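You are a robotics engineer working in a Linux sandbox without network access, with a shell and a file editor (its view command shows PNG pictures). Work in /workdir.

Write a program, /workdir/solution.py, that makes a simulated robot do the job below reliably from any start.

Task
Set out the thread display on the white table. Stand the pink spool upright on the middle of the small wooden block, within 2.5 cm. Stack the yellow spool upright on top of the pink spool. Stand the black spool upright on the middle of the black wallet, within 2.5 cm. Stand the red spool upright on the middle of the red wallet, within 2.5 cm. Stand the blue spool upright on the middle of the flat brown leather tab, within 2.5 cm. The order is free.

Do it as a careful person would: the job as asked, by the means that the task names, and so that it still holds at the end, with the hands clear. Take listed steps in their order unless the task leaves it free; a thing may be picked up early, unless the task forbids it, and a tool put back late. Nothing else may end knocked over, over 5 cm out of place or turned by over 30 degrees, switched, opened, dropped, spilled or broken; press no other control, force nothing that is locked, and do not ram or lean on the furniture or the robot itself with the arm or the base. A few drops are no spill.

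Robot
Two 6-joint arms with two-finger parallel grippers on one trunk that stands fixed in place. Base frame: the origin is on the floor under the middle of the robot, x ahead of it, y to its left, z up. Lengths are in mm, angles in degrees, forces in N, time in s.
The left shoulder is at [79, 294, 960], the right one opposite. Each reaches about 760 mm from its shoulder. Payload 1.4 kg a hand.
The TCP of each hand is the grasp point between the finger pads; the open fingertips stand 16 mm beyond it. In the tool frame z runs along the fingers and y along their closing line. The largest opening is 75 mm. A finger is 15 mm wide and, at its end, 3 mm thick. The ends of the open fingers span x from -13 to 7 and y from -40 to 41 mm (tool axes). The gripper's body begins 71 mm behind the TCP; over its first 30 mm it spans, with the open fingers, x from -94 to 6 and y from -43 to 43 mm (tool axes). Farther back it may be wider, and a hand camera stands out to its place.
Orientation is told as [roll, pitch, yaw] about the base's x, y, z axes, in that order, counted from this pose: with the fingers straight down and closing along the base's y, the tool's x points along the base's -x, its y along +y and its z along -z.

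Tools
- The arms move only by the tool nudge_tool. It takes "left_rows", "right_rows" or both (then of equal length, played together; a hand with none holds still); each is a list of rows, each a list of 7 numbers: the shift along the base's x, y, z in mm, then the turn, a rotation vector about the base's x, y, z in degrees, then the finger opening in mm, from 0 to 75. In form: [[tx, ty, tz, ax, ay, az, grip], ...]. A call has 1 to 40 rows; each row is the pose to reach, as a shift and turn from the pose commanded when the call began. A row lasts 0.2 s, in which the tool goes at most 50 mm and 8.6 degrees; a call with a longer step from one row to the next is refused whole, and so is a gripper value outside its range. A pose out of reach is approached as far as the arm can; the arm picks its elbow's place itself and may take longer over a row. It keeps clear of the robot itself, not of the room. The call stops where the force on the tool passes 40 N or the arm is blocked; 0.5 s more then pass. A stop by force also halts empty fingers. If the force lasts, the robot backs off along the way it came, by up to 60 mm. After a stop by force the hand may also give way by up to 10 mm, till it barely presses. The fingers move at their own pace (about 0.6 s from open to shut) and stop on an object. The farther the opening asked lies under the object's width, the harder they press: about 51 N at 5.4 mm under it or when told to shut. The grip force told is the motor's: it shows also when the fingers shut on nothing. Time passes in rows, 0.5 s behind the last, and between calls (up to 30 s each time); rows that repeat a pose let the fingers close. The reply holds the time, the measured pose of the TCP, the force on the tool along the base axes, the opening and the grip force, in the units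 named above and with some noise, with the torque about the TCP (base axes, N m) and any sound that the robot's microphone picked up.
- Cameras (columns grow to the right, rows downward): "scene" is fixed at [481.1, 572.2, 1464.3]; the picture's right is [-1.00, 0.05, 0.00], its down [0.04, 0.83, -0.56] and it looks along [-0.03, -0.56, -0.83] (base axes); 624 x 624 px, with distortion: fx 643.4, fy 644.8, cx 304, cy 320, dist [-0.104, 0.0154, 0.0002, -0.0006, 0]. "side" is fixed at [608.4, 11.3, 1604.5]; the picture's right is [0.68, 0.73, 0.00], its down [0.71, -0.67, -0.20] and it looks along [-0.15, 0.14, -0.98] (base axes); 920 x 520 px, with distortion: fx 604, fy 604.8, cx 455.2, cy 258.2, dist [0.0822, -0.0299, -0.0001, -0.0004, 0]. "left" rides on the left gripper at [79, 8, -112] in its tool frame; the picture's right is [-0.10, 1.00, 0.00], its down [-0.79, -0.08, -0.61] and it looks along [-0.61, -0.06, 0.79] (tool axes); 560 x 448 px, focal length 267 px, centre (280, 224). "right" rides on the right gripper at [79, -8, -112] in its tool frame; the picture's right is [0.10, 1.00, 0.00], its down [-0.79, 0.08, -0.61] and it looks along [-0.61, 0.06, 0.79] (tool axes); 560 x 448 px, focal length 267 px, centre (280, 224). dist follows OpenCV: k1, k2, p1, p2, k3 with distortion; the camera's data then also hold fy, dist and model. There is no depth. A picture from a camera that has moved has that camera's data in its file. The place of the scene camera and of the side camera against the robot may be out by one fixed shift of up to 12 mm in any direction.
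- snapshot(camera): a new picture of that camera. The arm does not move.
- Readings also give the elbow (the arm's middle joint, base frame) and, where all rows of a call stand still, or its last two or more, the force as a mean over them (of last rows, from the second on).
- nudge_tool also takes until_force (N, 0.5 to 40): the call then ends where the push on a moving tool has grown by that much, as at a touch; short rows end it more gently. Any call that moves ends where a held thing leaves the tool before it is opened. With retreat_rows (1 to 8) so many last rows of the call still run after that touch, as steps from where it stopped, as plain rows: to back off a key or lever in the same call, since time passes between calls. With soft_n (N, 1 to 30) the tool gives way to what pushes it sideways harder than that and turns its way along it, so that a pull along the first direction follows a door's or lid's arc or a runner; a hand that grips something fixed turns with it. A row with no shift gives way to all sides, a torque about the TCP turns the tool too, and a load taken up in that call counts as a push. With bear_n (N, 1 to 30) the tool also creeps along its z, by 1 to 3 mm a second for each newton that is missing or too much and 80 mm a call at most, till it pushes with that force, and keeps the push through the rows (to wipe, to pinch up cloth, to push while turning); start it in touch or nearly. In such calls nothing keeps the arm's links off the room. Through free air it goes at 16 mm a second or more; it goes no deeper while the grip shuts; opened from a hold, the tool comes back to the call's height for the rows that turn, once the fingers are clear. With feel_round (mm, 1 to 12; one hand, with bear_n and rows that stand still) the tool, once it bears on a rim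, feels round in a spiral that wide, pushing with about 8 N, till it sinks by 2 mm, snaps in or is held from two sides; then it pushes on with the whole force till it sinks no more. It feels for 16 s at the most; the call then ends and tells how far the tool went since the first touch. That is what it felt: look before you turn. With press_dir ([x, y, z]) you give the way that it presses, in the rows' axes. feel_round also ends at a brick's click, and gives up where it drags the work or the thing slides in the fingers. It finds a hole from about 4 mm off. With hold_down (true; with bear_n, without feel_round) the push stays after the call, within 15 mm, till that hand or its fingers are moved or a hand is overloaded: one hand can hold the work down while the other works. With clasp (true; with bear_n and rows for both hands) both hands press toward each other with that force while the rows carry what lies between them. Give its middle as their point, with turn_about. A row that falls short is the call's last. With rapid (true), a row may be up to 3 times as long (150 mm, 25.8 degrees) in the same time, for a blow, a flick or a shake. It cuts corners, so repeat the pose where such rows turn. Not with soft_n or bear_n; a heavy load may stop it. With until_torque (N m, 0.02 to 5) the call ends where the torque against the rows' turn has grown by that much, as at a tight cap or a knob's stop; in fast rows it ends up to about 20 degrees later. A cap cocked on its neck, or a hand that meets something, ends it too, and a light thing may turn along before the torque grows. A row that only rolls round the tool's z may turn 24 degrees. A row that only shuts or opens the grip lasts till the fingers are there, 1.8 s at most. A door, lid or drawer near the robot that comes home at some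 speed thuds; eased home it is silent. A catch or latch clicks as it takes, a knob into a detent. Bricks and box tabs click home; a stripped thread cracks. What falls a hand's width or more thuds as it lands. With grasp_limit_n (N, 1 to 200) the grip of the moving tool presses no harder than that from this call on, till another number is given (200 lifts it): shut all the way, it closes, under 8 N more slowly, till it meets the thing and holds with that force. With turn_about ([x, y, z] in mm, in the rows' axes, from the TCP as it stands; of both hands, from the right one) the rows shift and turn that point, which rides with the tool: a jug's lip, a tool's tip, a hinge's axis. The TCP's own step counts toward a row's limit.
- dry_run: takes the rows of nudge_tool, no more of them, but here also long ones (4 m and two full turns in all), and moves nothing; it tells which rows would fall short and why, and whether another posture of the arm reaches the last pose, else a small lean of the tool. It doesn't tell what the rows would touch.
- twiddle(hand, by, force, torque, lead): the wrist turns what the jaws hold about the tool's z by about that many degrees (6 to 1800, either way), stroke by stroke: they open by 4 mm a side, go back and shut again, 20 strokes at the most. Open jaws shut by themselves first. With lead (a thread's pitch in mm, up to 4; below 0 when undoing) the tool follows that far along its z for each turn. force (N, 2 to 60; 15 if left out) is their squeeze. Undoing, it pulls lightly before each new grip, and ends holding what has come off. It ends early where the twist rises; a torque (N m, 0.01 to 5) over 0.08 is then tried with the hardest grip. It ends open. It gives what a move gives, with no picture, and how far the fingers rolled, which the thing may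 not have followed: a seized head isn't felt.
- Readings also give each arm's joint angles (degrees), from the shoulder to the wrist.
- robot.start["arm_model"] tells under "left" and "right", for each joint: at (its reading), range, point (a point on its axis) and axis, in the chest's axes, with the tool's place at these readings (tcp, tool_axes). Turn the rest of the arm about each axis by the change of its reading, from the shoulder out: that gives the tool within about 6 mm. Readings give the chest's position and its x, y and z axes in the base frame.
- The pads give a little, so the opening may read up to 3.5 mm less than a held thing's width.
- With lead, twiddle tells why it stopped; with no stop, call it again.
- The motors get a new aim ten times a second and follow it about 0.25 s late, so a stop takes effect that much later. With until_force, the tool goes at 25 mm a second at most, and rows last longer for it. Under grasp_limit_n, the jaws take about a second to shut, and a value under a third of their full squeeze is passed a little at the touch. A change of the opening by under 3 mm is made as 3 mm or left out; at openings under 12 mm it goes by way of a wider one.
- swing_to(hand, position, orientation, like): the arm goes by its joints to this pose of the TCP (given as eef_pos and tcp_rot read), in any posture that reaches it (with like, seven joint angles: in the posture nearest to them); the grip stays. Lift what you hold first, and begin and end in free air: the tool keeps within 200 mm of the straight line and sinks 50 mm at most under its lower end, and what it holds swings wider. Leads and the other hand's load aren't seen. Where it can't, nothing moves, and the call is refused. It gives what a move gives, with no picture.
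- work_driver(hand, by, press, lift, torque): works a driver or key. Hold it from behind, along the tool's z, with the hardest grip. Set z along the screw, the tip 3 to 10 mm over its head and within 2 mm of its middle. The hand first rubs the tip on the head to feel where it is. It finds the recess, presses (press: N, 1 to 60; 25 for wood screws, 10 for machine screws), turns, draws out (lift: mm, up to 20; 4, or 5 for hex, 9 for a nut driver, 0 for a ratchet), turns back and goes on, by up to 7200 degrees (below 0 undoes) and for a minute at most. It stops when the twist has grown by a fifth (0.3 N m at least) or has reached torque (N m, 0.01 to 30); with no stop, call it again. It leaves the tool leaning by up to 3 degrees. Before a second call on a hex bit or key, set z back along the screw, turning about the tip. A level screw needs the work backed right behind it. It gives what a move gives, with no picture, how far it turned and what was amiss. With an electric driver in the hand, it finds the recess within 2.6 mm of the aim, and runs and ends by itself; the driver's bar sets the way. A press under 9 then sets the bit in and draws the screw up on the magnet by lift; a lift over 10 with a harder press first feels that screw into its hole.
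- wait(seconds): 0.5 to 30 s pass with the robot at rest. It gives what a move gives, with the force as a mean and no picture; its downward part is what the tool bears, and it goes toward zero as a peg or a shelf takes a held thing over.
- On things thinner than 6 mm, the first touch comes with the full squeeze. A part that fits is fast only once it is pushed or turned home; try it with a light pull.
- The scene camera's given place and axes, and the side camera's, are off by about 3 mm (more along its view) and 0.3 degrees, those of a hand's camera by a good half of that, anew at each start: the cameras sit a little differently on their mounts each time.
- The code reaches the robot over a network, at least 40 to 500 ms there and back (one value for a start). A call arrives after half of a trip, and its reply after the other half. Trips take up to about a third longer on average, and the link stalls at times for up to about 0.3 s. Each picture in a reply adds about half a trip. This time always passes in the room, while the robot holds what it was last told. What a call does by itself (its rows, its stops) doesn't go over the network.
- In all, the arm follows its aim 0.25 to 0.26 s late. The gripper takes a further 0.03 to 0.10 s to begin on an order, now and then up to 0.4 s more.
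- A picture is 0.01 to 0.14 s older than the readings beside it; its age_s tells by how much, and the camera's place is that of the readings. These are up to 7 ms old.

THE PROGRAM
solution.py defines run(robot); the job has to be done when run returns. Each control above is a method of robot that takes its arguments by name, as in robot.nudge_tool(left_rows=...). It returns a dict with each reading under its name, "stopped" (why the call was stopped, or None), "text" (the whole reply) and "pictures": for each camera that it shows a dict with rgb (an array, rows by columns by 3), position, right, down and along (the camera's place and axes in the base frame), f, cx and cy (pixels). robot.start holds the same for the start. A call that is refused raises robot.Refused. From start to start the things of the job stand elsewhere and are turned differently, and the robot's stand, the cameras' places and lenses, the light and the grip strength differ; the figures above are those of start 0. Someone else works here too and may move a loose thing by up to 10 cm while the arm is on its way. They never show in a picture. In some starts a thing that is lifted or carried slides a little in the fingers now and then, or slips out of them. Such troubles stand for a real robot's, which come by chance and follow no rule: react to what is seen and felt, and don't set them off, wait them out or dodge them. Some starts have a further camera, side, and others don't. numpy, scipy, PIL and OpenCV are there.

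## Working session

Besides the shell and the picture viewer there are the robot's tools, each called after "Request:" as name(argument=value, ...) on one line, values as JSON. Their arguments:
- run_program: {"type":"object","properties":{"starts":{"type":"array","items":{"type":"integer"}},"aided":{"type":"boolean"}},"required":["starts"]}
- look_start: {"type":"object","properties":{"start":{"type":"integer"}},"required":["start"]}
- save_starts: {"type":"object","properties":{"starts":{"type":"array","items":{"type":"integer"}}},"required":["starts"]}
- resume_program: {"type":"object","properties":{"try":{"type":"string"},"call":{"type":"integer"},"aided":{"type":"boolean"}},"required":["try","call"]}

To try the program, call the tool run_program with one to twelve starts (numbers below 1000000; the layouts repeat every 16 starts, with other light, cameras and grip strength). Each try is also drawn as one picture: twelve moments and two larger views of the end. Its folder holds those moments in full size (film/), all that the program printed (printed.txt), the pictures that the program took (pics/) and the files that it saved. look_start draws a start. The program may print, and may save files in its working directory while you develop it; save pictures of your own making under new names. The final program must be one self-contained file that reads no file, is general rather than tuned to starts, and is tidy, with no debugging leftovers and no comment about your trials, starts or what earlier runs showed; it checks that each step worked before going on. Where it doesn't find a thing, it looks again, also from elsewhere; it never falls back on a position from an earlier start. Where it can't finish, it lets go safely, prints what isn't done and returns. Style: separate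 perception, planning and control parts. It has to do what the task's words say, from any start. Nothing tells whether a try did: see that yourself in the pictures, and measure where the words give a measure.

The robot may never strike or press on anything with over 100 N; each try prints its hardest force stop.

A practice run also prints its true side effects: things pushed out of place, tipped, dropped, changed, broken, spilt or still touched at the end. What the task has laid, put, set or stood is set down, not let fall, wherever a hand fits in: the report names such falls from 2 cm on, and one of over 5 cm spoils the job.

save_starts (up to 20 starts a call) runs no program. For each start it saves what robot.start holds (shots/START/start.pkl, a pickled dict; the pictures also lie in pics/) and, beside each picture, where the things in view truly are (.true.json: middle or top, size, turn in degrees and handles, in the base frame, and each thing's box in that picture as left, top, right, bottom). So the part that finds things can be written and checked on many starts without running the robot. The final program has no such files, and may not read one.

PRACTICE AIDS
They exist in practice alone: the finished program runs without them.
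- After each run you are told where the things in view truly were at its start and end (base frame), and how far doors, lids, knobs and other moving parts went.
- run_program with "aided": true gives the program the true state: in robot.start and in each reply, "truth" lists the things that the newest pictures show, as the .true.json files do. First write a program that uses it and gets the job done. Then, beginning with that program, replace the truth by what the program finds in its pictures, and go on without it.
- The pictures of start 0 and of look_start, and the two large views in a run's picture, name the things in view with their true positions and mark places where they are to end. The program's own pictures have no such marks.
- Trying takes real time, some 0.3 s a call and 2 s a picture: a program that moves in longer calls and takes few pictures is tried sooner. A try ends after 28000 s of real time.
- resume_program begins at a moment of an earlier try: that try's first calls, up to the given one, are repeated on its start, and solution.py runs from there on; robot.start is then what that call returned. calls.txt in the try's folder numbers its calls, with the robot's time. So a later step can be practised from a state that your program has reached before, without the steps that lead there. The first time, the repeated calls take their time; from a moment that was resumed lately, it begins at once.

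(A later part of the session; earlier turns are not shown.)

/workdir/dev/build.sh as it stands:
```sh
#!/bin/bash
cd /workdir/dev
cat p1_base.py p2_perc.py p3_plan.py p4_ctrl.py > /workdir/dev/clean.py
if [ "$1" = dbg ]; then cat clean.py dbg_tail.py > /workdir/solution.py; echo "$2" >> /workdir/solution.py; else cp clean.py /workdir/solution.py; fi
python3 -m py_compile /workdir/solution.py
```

View /tmp/m.png

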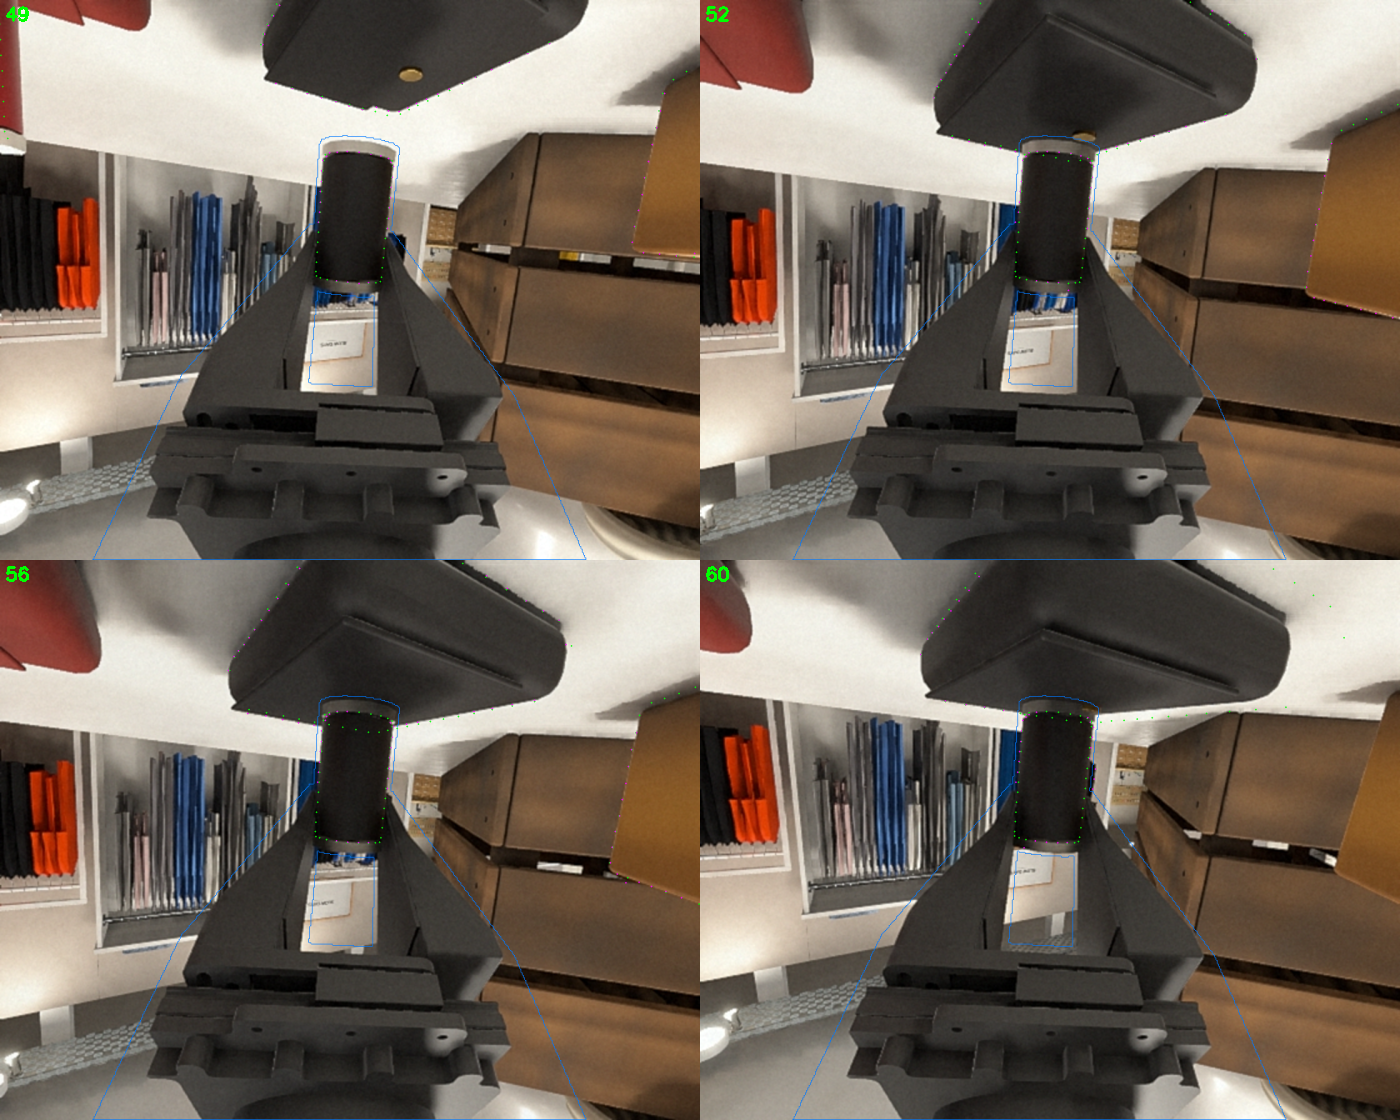

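```bash
cd /workdir/dev && ./build.sh && md5sum ../solution.py clean.py cand.py && diff keep/clean_v1.py ../solution.py; awk 'length>120{print FILENAME": "FNR}' ../solution.py; grep -nE "open\(|pickle|truth|import " ../solution.py
```

```text
cbdcd196f16fb6347cdf125e8a5e9253  ../solution.py
cbdcd196f16fb6347cdf125e8a5e9253  clean.py
cbdcd196f16fb6347cdf125e8a5e9253  cand.py
250a251
> BLACK_THREAD, SHADOW_RANGE = 0.15, 200.0
353,356c354,365
<     def layer(self, paint):
<         """How much each pixel looks like the paint, from 0 to 1."""
<         if paint not in self.layers:
<             hue, saturation, value = cv2.split(self.hsv)
---
>     def light_on(self, name, pose):
>         """The share of the usual light that a black spool gets in a hand's shadow, told by its thread."""
>         axis = place_points(pose, np.outer(np.linspace(0.2, 0.8, 9), Spool.height * UP))
>         if name != "black spool" or self.depth(axis).max() > SHADOW_RANGE:
>             return 1
>         thread = np.percentile(sample(self.hsv, self.project(axis)[None])[..., 2], 30)
>         return np.clip(np.round(float(thread) / BLACK_THREAD, 1), 0.5, 1)
> 
>     def layer(self, paint, light=1):
>         """How much each pixel looks like the paint under that share of the usual light, from 0 to 1."""
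>         if (paint, light) not in self.layers:
>             hue, saturation, value = cv2.split(self.hsv * np.float32([1, 1, 1 / light]))
373,374c382,383
<             self.layers[paint] = likeness.astype(np.float32)
<         return self.layers[paint]
---
>             self.layers[paint, light] = likeness.astype(np.float32)
>         return self.layers[paint, light]
448c457,458
<     visible, paint = window(1 - masks.hidden), window(view.layer(shape.paint))
---
>     light = view.light_on(name, pose)
>     visible, paint = window(1 - masks.hidden), window(view.layer(shape.paint, light))
452c462
<         white = window(view.layer("white"))
---
>         white, dim_white = window(view.layer("white")), window(view.layer("white", light))
455c465
<         whole = ((0.3 + 0.7 * ramp(share(sums(flanges, white, visible), flanges, 0.6), 0.1, 0.6))
---
>         whole = ((0.3 + 0.7 * ramp(share(sums(flanges, dim_white, visible), flanges, 0.6), 0.1, 0.6))
486c496
<     paint = sample(view.layer(SHAPES[name].paint), probes)
---
>     paint = sample(view.layer(SHAPES[name].paint, view.light_on(name, pose)), probes)
10:import itertools
11:from collections import namedtuple
13:import cv2
14:import numpy as np
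15:from scipy.spatial.transform import Rotation
```

Request:
run_program(starts=[60000,60001,60002,60003,60004,60005,60006,60007,60008,60012,60013,60014])

```text
start 60000: the program ran to its end; ended at 243 s after 139 calls; force stops 0; side effects: none; picture: runs/029_start60000/film.png
truly, at the start (base frame, mm): thread spool middle [470.0, 180.0, 678.0], turned 46.0 degrees; wooden riser block middle [600.0, 270.0, 695.0], turned -142.0 degrees; thread spool middle [463.0, 67.0, 678.0], turned -171.0 degrees; thread spool middle [574.0, 120.0, 678.0], turned -83.0 degrees; leather wallet middle [726.0, 112.0, 662.0], turned -85.0 degrees; thread spool middle [557.0, -13.0, 678.0], turned -39.0 degrees; leather wallet middle [720.0, -20.0, 662.0], turned 180.0 degrees; thread spool middle [470.0, -20.0, 678.0], turned 180.0 degrees; leather cuff tab middle [490.0, -100.0, 651.0], turned 180.0 degrees; loafer middle [505.0, -310.0, 692.0], turned -48.0 degrees; trainer middle [642.0, 515.0, 1023.0], turned -52.0 degrees; pair of denim shorts middle [450.0, 750.0, 631.0], its own corners [[560.0, 843.0, 652.0], [408.0, 849.0, 552.0], [405.0, 652.0, 553.0], [563.0, 651.0, 651.0]], 61% lying open; slipper middle [665.0, -210.0, 690.0], turned -40.0 degrees
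truly, at the end (base frame, mm): thread spool middle [605.0, 271.0, 768.0], turned 41.0 degrees; wooden riser block middle [600.0, 270.0, 695.0], turned -142.0 degrees; thread spool middle [603.0, 271.0, 824.0], turned -151.0 degrees; thread spool middle [726.0, 112.0, 701.0], turned -96.0 degrees; leather wallet middle [726.0, 112.0, 662.0], turned -85.0 degrees; thread spool middle [721.0, -23.0, 701.0], turned -46.0 degrees; leather wallet middle [720.0, -20.0, 662.0], turned 180.0 degrees; thread spool middle [492.0, -101.0, 681.0], turned -177.0 degrees; leather cuff tab middle [490.0, -100.0, 651.0], turned 180.0 degrees; loafer middle [505.0, -310.0, 692.0], turned -48.0 degrees; trainer middle [642.0, 515.0, 1023.0], turned -52.0 degrees
Taking the red spool with the right hand.
Setting the red spool on the red wallet.
Taking the black spool with the left hand.
Setting the black spool on the black wallet.
Taking the blue spool with the left hand.
Setting the blue spool on the leather tab.
Taking the pink spool with the left hand.
Setting the pink spool on the wooden block.
Taking the yellow spool with the left hand.
Setting the yellow spool on the pink spool.
All five spools stand in their places.

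start 60001: the program ran to its end; ended at 259 s after 157 calls; force stops 0; side effects: none; picture: runs/029_start60001/film.png
truly, at the start (base frame, mm): thread spool middle [420.0, 194.0, 678.0], turned -50.0 degrees; wooden riser block middle [550.0, 270.0, 695.0], turned -142.0 degrees; thread spool middle [420.0, 60.0, 678.0], turned 180.0 degrees; thread spool middle [519.0, 90.0, 678.0], turned -122.0 degrees; leather wallet middle [670.0, 110.0, 662.0], turned 180.0 degrees; thread spool middle [534.0, -28.0, 678.0], turned -8.0 degrees; leather wallet middle [670.0, -20.0, 662.0], turned 180.0 degrees; thread spool middle [420.0, -20.0, 678.0], turned 180.0 degrees; leather cuff tab middle [407.0, -102.0, 651.0], turned 45.0 degrees; loafer middle [455.0, -310.0, 692.0], turned -48.0 degrees; trainer middle [592.0, 515.0, 1023.0], turned -52.0 degrees; slipper middle [615.0, -210.0, 690.0], turned -40.0 degrees
truly, at the end (base frame, mm): thread spool middle [555.0, 270.0, 768.0], turned -37.0 degrees; wooden riser block middle [550.0, 270.0, 695.0], turned -142.0 degrees; thread spool middle [556.0, 268.0, 824.0], turned -150.0 degrees; thread spool middle [673.0, 109.0, 701.0], turned -130.0 degrees; leather wallet middle [670.0, 110.0, 662.0], turned 180.0 degrees; thread spool middle [675.0, -23.0, 701.0], turned -5.0 degrees; leather wallet middle [670.0, -20.0, 662.0], turned 180.0 degrees; thread spool middle [406.0, -104.0, 681.0], turned 180.0 degrees; leather cuff tab middle [407.0, -102.0, 651.0], turned 45.0 degrees; loafer middle [455.0, -310.0, 692.0], turned -48.0 degrees; trainer middle [592.0, 515.0, 1023.0], turned -52.0 degrees; slipper middle [615.0, -210.0, 690.0], turned -40.0 degrees
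Taking the red spool with the right hand.
Setting the red spool on the red wallet.
Taking the black spool with the left hand.
Setting the black spool on the black wallet.
Taking the blue spool with the left hand.
Setting the blue spool on the leather tab.
Taking the pink spool with the left hand.
Setting the pink spool on the wooden block.
Taking the yellow spool with the left hand.
Setting the yellow spool on the pink spool.
All five spools stand in their places.

start 60002: the program ran to its end; ended at 247 s after 156 calls; force stops 0; side effects: none; picture: runs/029_start60002/film.png
truly, at the start (base frame, mm): thread spool middle [428.0, 125.0, 678.0], turned 152.0 degrees; wooden riser block middle [550.0, 220.0, 695.0], turned -142.0 degrees; thread spool middle [412.0, 28.0, 678.0], turned 22.0 degrees; thread spool middle [566.0, 49.0, 678.0], turned -82.0 degrees; leather wallet middle [704.0, 54.0, 662.0], turned -28.0 degrees; thread spool middle [541.0, -84.0, 678.0], turned 65.0 degrees; leather wallet middle [670.0, -70.0, 662.0], turned 180.0 degrees; thread spool middle [424.0, -75.0, 678.0], turned 40.0 degrees; leather cuff tab middle [440.0, -150.0, 651.0], turned 180.0 degrees; loafer middle [455.0, -360.0, 692.0], turned -48.0 degrees; trainer middle [592.0, 465.0, 1023.0], turned -52.0 degrees
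truly, at the end (base frame, mm): thread spool middle [559.0, 220.0, 768.0], turned 178.0 degrees; wooden riser block middle [550.0, 220.0, 695.0], turned -142.0 degrees; thread spool middle [560.0, 218.0, 824.0], turned 60.0 degrees; thread spool middle [705.0, 53.0, 701.0], turned -117.0 degrees; leather wallet middle [704.0, 54.0, 662.0], turned -28.0 degrees; thread spool middle [671.0, -71.0, 701.0], turned 112.0 degrees; leather wallet middle [670.0, -70.0, 662.0], turned 180.0 degrees; thread spool middle [442.0, -153.0, 681.0], turned 28.0 degrees; leather cuff tab middle [440.0, -150.0, 651.0], turned 180.0 degrees; loafer middle [455.0, -360.0, 692.0], turned -48.0 degrees; trainer middle [592.0, 465.0, 1023.0], turned -52.0 degrees; slipper middle [615.0, -260.0, 690.0], turned -40.0 degrees
Taking the red spool with the right hand.
Setting the red spool on the red wallet.
Taking the black spool with the left hand.
Setting the black spool on the black wallet.
Taking the blue spool with the left hand.
Setting the blue spool on the leather tab.
Taking the pink spool with the left hand.
Setting the pink spool on the wooden block.
Taking the yellow spool with the left hand.
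Setting the yellow spool on the pink spool.
All five spools stand in their places.

start 60003: the program ran to its end; ended at 256 s after 148 calls; force stops 0; side effects: none; picture: runs/029_start60003/film.png
truly, at the start (base frame, mm): thread spool middle [421.0, 114.0, 678.0], turned -19.0 degrees; wooden riser block middle [550.0, 220.0, 695.0], turned -142.0 degrees; thread spool middle [413.0, 30.0, 678.0], turned 24.0 degrees; thread spool middle [501.0, 74.0, 678.0], turned 27.0 degrees; leather wallet middle [676.0, 54.0, 662.0], turned 169.0 degrees; thread spool middle [510.0, -69.0, 678.0], turned -68.0 degrees; leather wallet middle [670.0, -70.0, 662.0], turned 180.0 degrees; thread spool middle [420.0, -70.0, 678.0], turned 180.0 degrees; leather cuff tab middle [440.0, -150.0, 651.0], turned 180.0 degrees; loafer middle [455.0, -360.0, 692.0], turned -48.0 degrees; trainer middle [592.0, 465.0, 1023.0], turned -52.0 degrees; slipper middle [615.0, -260.0, 690.0], turned -40.0 degrees
truly, at the end (base frame, mm): thread spool middle [559.0, 221.0, 768.0], turned -2.0 degrees; wooden riser block middle [550.0, 220.0, 695.0], turned -142.0 degrees; thread spool middle [561.0, 221.0, 824.0], turned 54.0 degrees; thread spool middle [682.0, 53.0, 701.0], turned 16.0 degrees; leather wallet middle [676.0, 54.0, 662.0], turned 169.0 degrees; thread spool middle [679.0, -69.0, 701.0], turned -83.0 degrees; leather wallet middle [670.0, -70.0, 662.0], turned 180.0 degrees; thread spool middle [441.0, -152.0, 681.0], turned 167.0 degrees; leather cuff tab middle [440.0, -150.0, 651.0], turned 180.0 degrees; loafer middle [455.0, -360.0, 692.0], turned -48.0 degrees; trainer middle [592.0, 465.0, 1023.0], turned -52.0 degrees; slipper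 middle [615.0, -260.0, 690.0], turned -40.0 degrees
Taking the red spool with the right hand.
Setting the red spool on the red wallet.
Taking the black spool with the left hand.
Setting the black spool on the black wallet.
Taking the blue spool with the left hand.
Setting the blue spool on the leather tab.
Taking the pink spool with the left hand.
Setting the pink spool on the wooden block.
Taking the yellow spool with the left hand.
Setting the yellow spool on the pink spool.
All five spools stand in their places.

start 60004: the program ran to its end; ended at 271 s after 152 calls; force stops 0; side effects: none; picture: runs/029_start60004/film.png
truly, at the start (base frame, mm): thread spool middle [430.0, 99.0, 678.0], turned -19.0 degrees; wooden riser block middle [550.0, 220.0, 695.0], turned -142.0 degrees; thread spool middle [419.0, 33.0, 678.0], turned -128.0 degrees; thread spool middle [550.0, 49.0, 678.0], turned 105.0 degrees; leather wallet middle [670.0, 60.0, 662.0], turned 180.0 degrees; thread spool middle [555.0, -52.0, 678.0], turned -52.0 degrees; leather wallet middle [662.0, -65.0, 662.0], turned -179.0 degrees; thread spool middle [422.0, -54.0, 678.0], turned -156.0 degrees; leather cuff tab middle [440.0, -150.0, 651.0], turned 180.0 degrees; loafer middle [455.0, -360.0, 692.0], turned -48.0 degrees; trainer middle [592.0, 465.0, 1023.0], turned -52.0 degrees
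truly, at the end (base frame, mm): thread spool middle [556.0, 222.0, 768.0], turned 40.0 degrees; wooden riser block middle [550.0, 220.0, 695.0], turned -142.0 degrees; thread spool middle [561.0, 221.0, 824.0], turned -84.0 degrees; thread spool middle [671.0, 57.0, 701.0], turned 60.0 degrees; leather wallet middle [670.0, 60.0, 662.0], turned 180.0 degrees; thread spool middle [667.0, -66.0, 701.0], turned -58.0 degrees; leather wallet middle [662.0, -65.0, 662.0], turned -179.0 degrees; thread spool middle [439.0, -151.0, 681.0], turned -171.0 degrees; leather cuff tab middle [440.0, -150.0, 651.0], turned 180.0 degrees; loafer middle [455.0, -360.0, 692.0], turned -48.0 degrees; trainer middle [592.0, 465.0, 1023.0], turned -52.0 degrees; slipper middle [615.0, -260.0, 690.0], turned -40.0 degrees
Taking the red spool with the right hand.
Setting the red spool on the red wallet.
Taking the black spool with the right hand.
Setting the black spool on the black wallet.
Taking the blue spool with the left hand.
Setting the blue spool on the leather tab.
Taking the pink spool with the left hand.
Setting the pink spool on the wooden block.
Taking the yellow spool with the left hand.
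Setting the yellow spool on the pink spool.
All five spools stand in their places.

start 60005: the program ran to its end; ended at 286 s after 149 calls; force stops 0; side effects: none; picture: runs/029_start60005/film.png
truly, at the start (base frame, mm): thread spool middle [412.0, 101.0, 678.0], turned -126.0 degrees; wooden riser block middle [550.0, 220.0, 695.0], turned -142.0 degrees; thread spool middle [420.0, 22.0, 678.0], turned -96.0 degrees; thread spool middle [510.0, 65.0, 678.0], turned -37.0 degrees; leather wallet middle [670.0, 60.0, 662.0], turned 180.0 degrees; thread spool middle [524.0, -64.0, 678.0], turned -70.0 degrees; leather wallet middle [645.0, -54.0, 662.0], turned -174.0 degrees; thread spool middle [420.0, -70.0, 678.0], turned 180.0 degrees; leather cuff tab middle [440.0, -150.0, 651.0], turned 180.0 degrees; loafer middle [455.0, -360.0, 692.0], turned -48.0 degrees; slipper middle [615.0, -260.0, 690.0], turned -40.0 degrees; trainer middle [592.0, 465.0, 1023.0], turned -52.0 degrees
truly, at the end (base frame, mm): thread spool middle [559.0, 220.0, 768.0], turned -106.0 degrees; wooden riser block middle [550.0, 220.0, 695.0], turned -142.0 degrees; thread spool middle [559.0, 220.0, 824.0], turned -76.0 degrees; thread spool middle [674.0, 60.0, 701.0], turned -45.0 degrees; leather wallet middle [670.0, 60.0, 662.0], turned 180.0 degrees; thread spool middle [649.0, -54.0, 701.0], turned -74.0 degrees; leather wallet middle [645.0, -54.0, 662.0], turned -174.0 degrees; thread spool middle [439.0, -154.0, 681.0], turned 175.0 degrees; leather cuff tab middle [440.0, -150.0, 651.0], turned 180.0 degrees; loafer middle [455.0, -360.0, 692.0], turned -48.0 degrees; trainer middle [592.0, 465.0, 1023.0], turned -52.0 degrees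; slipper middle [615.0, -260.0, 690.0], turned -40.0 degrees
Taking the red spool with the right hand.
Setting the red spool on the red wallet.
Taking the black spool with the left hand.
Setting the black spool on the black wallet.
Taking the blue spool with the left hand.
Setting the blue spool on the leather tab.
Taking the pink spool with the left hand.
Setting the pink spool on the wooden block.
Taking the yellow spool with the left hand.
Setting the yellow spool on the pink spool.
All five spools stand in their places.

start 60006: the program ran to its end; ended at 269 s after 150 calls; force stops 0; side effects: none; picture: runs/029_start60006/film.png
truly, at the start (base frame, mm): thread spool middle [430.0, 113.0, 678.0], turned -64.0 degrees; wooden riser block middle [550.0, 220.0, 695.0], turned -142.0 degrees; thread spool middle [420.0, 10.0, 678.0], turned 180.0 degrees; thread spool middle [541.0, 62.0, 678.0], turned 143.0 degrees; leather wallet middle [705.0, 97.0, 662.0], turned 82.0 degrees; thread spool middle [522.0, -70.0, 678.0], turned 133.0 degrees; leather wallet middle [670.0, -70.0, 662.0], turned 180.0 degrees; thread spool middle [420.0, -70.0, 678.0], turned 180.0 degrees; leather cuff tab middle [440.0, -150.0, 651.0], turned 180.0 degrees; loafer middle [455.0, -360.0, 692.0], turned -48.0 degrees; slipper middle [615.0, -260.0, 690.0], turned -40.0 degrees; trainer middle [592.0, 465.0, 1023.0], turned -52.0 degrees
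truly, at the end (base frame, mm): thread spool middle [557.0, 220.0, 768.0], turned -45.0 degrees; wooden riser block middle [550.0, 220.0, 695.0], turned -142.0 degrees; thread spool middle [556.0, 219.0, 824.0], turned -158.0 degrees; thread spool middle [699.0, 100.0, 701.0], turned 144.0 degrees; leather wallet middle [705.0, 97.0, 662.0], turned 82.0 degrees; thread spool middle [673.0, -71.0, 701.0], turned 112.0 degrees; leather wallet middle [670.0, -70.0, 662.0], turned 180.0 degrees; thread spool middle [440.0, -151.0, 681.0], turned 149.0 degrees; leather cuff tab middle [440.0, -150.0, 651.0], turned 180.0 degrees; loafer middle [455.0, -360.0, 692.0], turned -48.0 degrees; trainer middle [592.0, 465.0, 1023.0], turned -52.0 degrees; slipper middle [615.0, -260.0, 690.0], turned -40.0 degrees
Taking the red spool with the right hand.
Setting the red spool on the red wallet.
Taking the black spool with the left hand.
Setting the black spool on the black wallet.
Taking the blue spool with the left hand.
Setback: the blue spool is not where it was.
Taking the blue spool with the left hand.
Setting the blue spool on the leather tab.
Taking the pink spool with the left hand.
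Setting the pink spool on the wooden block.
Taking the yellow spool with the left hand.
Setting the yellow spool on the pink spool.
All five spools stand in their places.

start 60007: the program ran to its end; ended at 267 s after 138 calls; force stops 0; side effects: none; picture: runs/029_start60007/film.png
truly, at the start (base frame, mm): thread spool middle [422.0, 110.0, 678.0], turned 155.0 degrees; wooden riser block middle [550.0, 220.0, 695.0], turned -142.0 degrees; thread spool middle [420.0, 41.0, 678.0], turned -39.0 degrees; thread spool middle [530.0, 58.0, 678.0], turned 102.0 degrees; leather wallet middle [670.0, 60.0, 662.0], turned 180.0 degrees; thread spool middle [511.0, -56.0, 678.0], turned -39.0 degrees; leather wallet middle [670.0, -70.0, 662.0], turned 180.0 degrees; thread spool middle [421.0, -53.0, 678.0], turned -119.0 degrees; leather cuff tab middle [440.0, -150.0, 651.0], turned 180.0 degrees; loafer middle [455.0, -360.0, 692.0], turned -48.0 degrees; trainer middle [592.0, 465.0, 1023.0], turned -52.0 degrees
truly, at the end (base frame, mm): thread spool middle [558.0, 221.0, 768.0], turned -161.0 degrees; wooden riser block middle [550.0, 220.0, 695.0], turned -142.0 degrees; thread spool middle [560.0, 221.0, 824.0], turned -11.0 degrees; thread spool middle [676.0, 59.0, 701.0], turned 67.0 degrees; leather wallet middle [670.0, 60.0, 662.0], turned 180.0 degrees; thread spool middle [675.0, -71.0, 701.0], turned -47.0 degrees; leather wallet middle [670.0, -70.0, 662.0], turned 180.0 degrees; thread spool middle [442.0, -152.0, 681.0], turned -132.0 degrees; leather cuff tab middle [440.0, -150.0, 651.0], turned 180.0 degrees; loafer middle [455.0, -360.0, 692.0], turned -48.0 degrees; trainer middle [592.0, 465.0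, 1023.0], turned -52.0 degrees; slipper middle [615.0, -260.0, 690.0], turned -40.0 degrees
Taking the red spool with the right hand.
Setting the red spool on the red wallet.
Taking the black spool with the left hand.
Setting the black spool on the black wallet.
Taking the blue spool with the left hand.
Setting the blue spool on the leather tab.
Taking the pink spool with the left hand.
Setting the pink spool on the wooden block.
Taking the yellow spool with the left hand.
Setting the yellow spool on the pink spool.
All five spools stand in their places.

start 60008: the program ran to its end; ended at 231 s after 137 calls; force stops 0; side effects: none; picture: runs/029_start60008/film.png
truly, at the start (base frame, mm): thread spool middle [415.0, 69.0, 678.0], turned 178.0 degrees; wooden riser block middle [550.0, 170.0, 695.0], turned -142.0 degrees; thread spool middle [420.0, -40.0, 678.0], turned 180.0 degrees; thread spool middle [554.0, -12.0, 678.0], turned -145.0 degrees; leather wallet middle [694.0, 6.0, 662.0], turned 97.0 degrees; thread spool middle [539.0, -111.0, 678.0], turned 75.0 degrees; leather wallet middle [670.0, -120.0, 662.0], turned 180.0 degrees; thread spool middle [423.0, -128.0, 678.0], turned 53.0 degrees; leather cuff tab middle [440.0, -200.0, 651.0], turned 180.0 degrees; trainer middle [592.0, 415.0, 1023.0], turned -52.0 degrees; loafer middle [455.0, -410.0, 692.0], turned -48.0 degrees
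truly, at the end (base frame, mm): thread spool middle [553.0, 170.0, 768.0], turned -159.0 degrees; wooden riser block middle [550.0, 170.0, 695.0], turned -142.0 degrees; thread spool middle [555.0, 170.0, 824.0], turned -155.0 degrees; thread spool middle [687.0, 6.0, 701.0], turned 169.0 degrees; leather wallet middle [694.0, 6.0, 662.0], turned 97.0 degrees; thread spool middle [676.0, -122.0, 701.0], turned 59.0 degrees; leather wallet middle [670.0, -120.0, 662.0], turned 180.0 degrees; thread spool middle [439.0, -198.0, 681.0], turned 58.0 degrees; leather cuff tab middle [440.0, -200.0, 651.0], turned 180.0 degrees; loafer middle [455.0, -410.0, 692.0], turned -48.0 degrees; trainer middle [592.0, 415.0, 1023.0], turned -52.0 degrees; slipper middle [615.0, -310.0, 690.0], turned -40.0 degrees
Taking the red spool with the right hand.
Setting the red spool on the red wallet.
Taking the black spool with the right hand.
Setting the black spool on the black wallet.
Taking the blue spool with the left hand.
Setting the blue spool on the leather tab.
Taking the pink spool with the left hand.
Setting the pink spool on the wooden block.
Taking the yellow spool with the left hand.
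Setting the yellow spool on the pink spool.
All five spools stand in their places.

start 60012: the program ran to its end; ended at 243 s after 149 calls; force stops 0; side effects: none; picture: runs/029_start60012/film.png
truly, at the start (base frame, mm): thread spool middle [432.0, 77.0, 678.0], turned 78.0 degrees; wooden riser block middle [550.0, 170.0, 695.0], turned -142.0 degrees; thread spool middle [425.0, -16.0, 678.0], turned -10.0 degrees; thread spool middle [558.0, 3.0, 678.0], turned -179.0 degrees; leather wallet middle [670.0, 10.0, 662.0], turned 180.0 degrees; thread spool middle [530.0, -117.0, 678.0], turned -39.0 degrees; leather wallet middle [670.0, -120.0, 662.0], turned 180.0 degrees; thread spool middle [430.0, -140.0, 678.0], turned 23.0 degrees; leather cuff tab middle [409.0, -203.0, 651.0], turned -116.0 degrees; trainer middle [592.0, 415.0, 1023.0], turned -52.0 degrees; loafer middle [455.0, -410.0, 692.0], turned -48.0 degrees
truly, at the end (base frame, mm): thread spool middle [554.0, 170.0, 768.0], turned 95.0 degrees; wooden riser block middle [550.0, 170.0, 695.0], turned -142.0 degrees; thread spool middle [553.0, 172.0, 824.0], turned 10.0 degrees; thread spool middle [670.0, 7.0, 701.0], turned 147.0 degrees; leather wallet middle [670.0, 10.0, 662.0], turned 180.0 degrees; thread spool middle [673.0, -121.0, 701.0], turned -53.0 degrees; leather wallet middle [670.0, -120.0, 662.0], turned 180.0 degrees; thread spool middle [412.0, -208.0, 681.0], turned 6.0 degrees; leather cuff tab middle [409.0, -203.0, 651.0], turned -116.0 degrees; loafer middle [455.0, -410.0, 692.0], turned -48.0 degrees; trainer middle [592.0, 415.0, 1023.0], turned -52.0 degrees; slipper middle [615.0, -310.0, 690.0], turned -40.0 degrees
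Taking the red spool with the right hand.
Setting the red spool on the red wallet.
Taking the black spool with the right hand.
Setting the black spool on the black wallet.
Taking the blue spool with the left hand.
Setting the blue spool on the leather tab.
Taking the pink spool with the left hand.
Setting the pink spool on the wooden block.
Taking the yellow spool with the left hand.
Setting the yellow spool on the pink spool.
All five spools stand in their places.

start 60013: the program ran to its end; ended at 285 s after 158 calls; force stops 0; side effects: none; picture: runs/029_start60013/film.png
truly, at the start (base frame, mm): thread spool middle [476.0, 86.0, 678.0], turned 81.0 degrees; wooden riser block middle [600.0, 170.0, 695.0], turned -142.0 degrees; thread spool middle [473.0, -35.0, 678.0], turned 0.0 degrees; thread spool middle [611.0, 2.0, 678.0], turned 109.0 degrees; leather wallet middle [720.0, 10.0, 662.0], turned 180.0 degrees; thread spool middle [612.0, -116.0, 678.0], turned -32.0 degrees; leather wallet middle [720.0, -120.0, 662.0], turned 180.0 degrees; thread spool middle [474.0, -105.0, 678.0], turned 84.0 degrees; leather cuff tab middle [490.0, -200.0, 651.0], turned 180.0 degrees; trainer middle [642.0, 415.0, 1023.0], turned -52.0 degrees; loafer middle [505.0, -410.0, 692.0], turned -48.0 degrees
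truly, at the end (base frame, mm): thread spool middle [604.0, 169.0, 768.0], turned 88.0 degrees; wooden riser block middle [600.0, 170.0, 695.0], turned -142.0 degrees; thread spool middle [605.0, 168.0, 824.0], turned 23.0 degrees; thread spool middle [713.0, 8.0, 701.0], turned 64.0 degrees; leather wallet middle [720.0, 10.0, 662.0], turned 180.0 degrees; thread spool middle [729.0, -123.0, 701.0], turned -34.0 degrees; leather wallet middle [720.0, -120.0, 662.0], turned 180.0 degrees; thread spool middle [495.0, -199.0, 681.0], turned 48.0 degrees; leather cuff tab middle [490.0, -200.0, 651.0], turned 180.0 degrees; loafer middle [505.0, -410.0, 692.0], turned -48.0 degrees; trainer middle [642.0, 415.0, 1023.0], turned -52.0 degrees
Taking the red spool with the right hand.
Setting the red spool on the red wallet.
Taking the blue spool with the right hand.
Setting the blue spool on the leather tab.
Taking the pink spool with the left hand.
Setting the pink spool on the wooden block.
Taking the yellow spool with the left hand.
Setting the yellow spool on the pink spool.
Taking the black spool with the right hand.
Setting the black spool on the black wallet.
All five spools stand in their places.

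start 60014: the program ran to its end; ended at 327 s after 159 calls; force stops 0; side effects: none; picture: runs/029_start60014/film.png
truly, at the start (base frame, mm): thread spool middle [431.0, 101.0, 678.0], turned -86.0 degrees; wooden riser block middle [550.0, 220.0, 695.0], turned -142.0 degrees; thread spool middle [410.0, 20.0, 678.0], turned 179.0 degrees; thread spool middle [502.0, 38.0, 678.0], turned 145.0 degrees; leather wallet middle [670.0, 60.0, 662.0], turned -180.0 degrees; thread spool middle [503.0, -51.0, 678.0], turned -117.0 degrees; leather wallet middle [670.0, -70.0, 662.0], turned -180.0 degrees; thread spool middle [420.0, -87.0, 678.0], turned -148.0 degrees; leather cuff tab middle [403.0, -165.0, 651.0], turned 72.0 degrees; trainer middle [592.0, 465.0, 1023.0], turned -52.0 degrees
truly, at the end (base frame, mm): thread spool middle [555.0, 220.0, 768.0], turned -66.0 degrees; wooden riser block middle [550.0, 220.0, 695.0], turned -142.0 degrees; thread spool middle [556.0, 218.0, 824.0], turned -152.0 degrees; thread spool middle [676.0, 59.0, 701.0], turned 155.0 degrees; leather wallet middle [670.0, 60.0, 662.0], turned -180.0 degrees; thread spool middle [678.0, -70.0, 701.0], turned -159.0 degrees; leather wallet middle [670.0, -70.0, 662.0], turned -180.0 degrees; thread spool middle [402.0, -165.0, 681.0], turned -148.0 degrees; leather cuff tab middle [403.0, -165.0, 651.0], turned 72.0 degrees; loafer middle [455.0, -360.0, 692.0], turned -48.0 degrees; trainer middle [592.0, 465.0, 1023.0], turned -52.0 degrees; slipper middle [615.0, -260.0, 690.0], turned -40.0 degrees
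Taking the red spool with the right hand.
Setting the red spool on the red wallet.
Taking the black spool with the left hand.
Setting the black spool on the black wallet.
Taking the blue spool with the left hand.
Setting the blue spool on the leather tab.
Taking the pink spool with the left hand.
Setting the pink spool on the wooden block.
Taking the yellow spool with the left hand.
Setting the yellow spool on the pink spool.
All five spools stand in their places.
```

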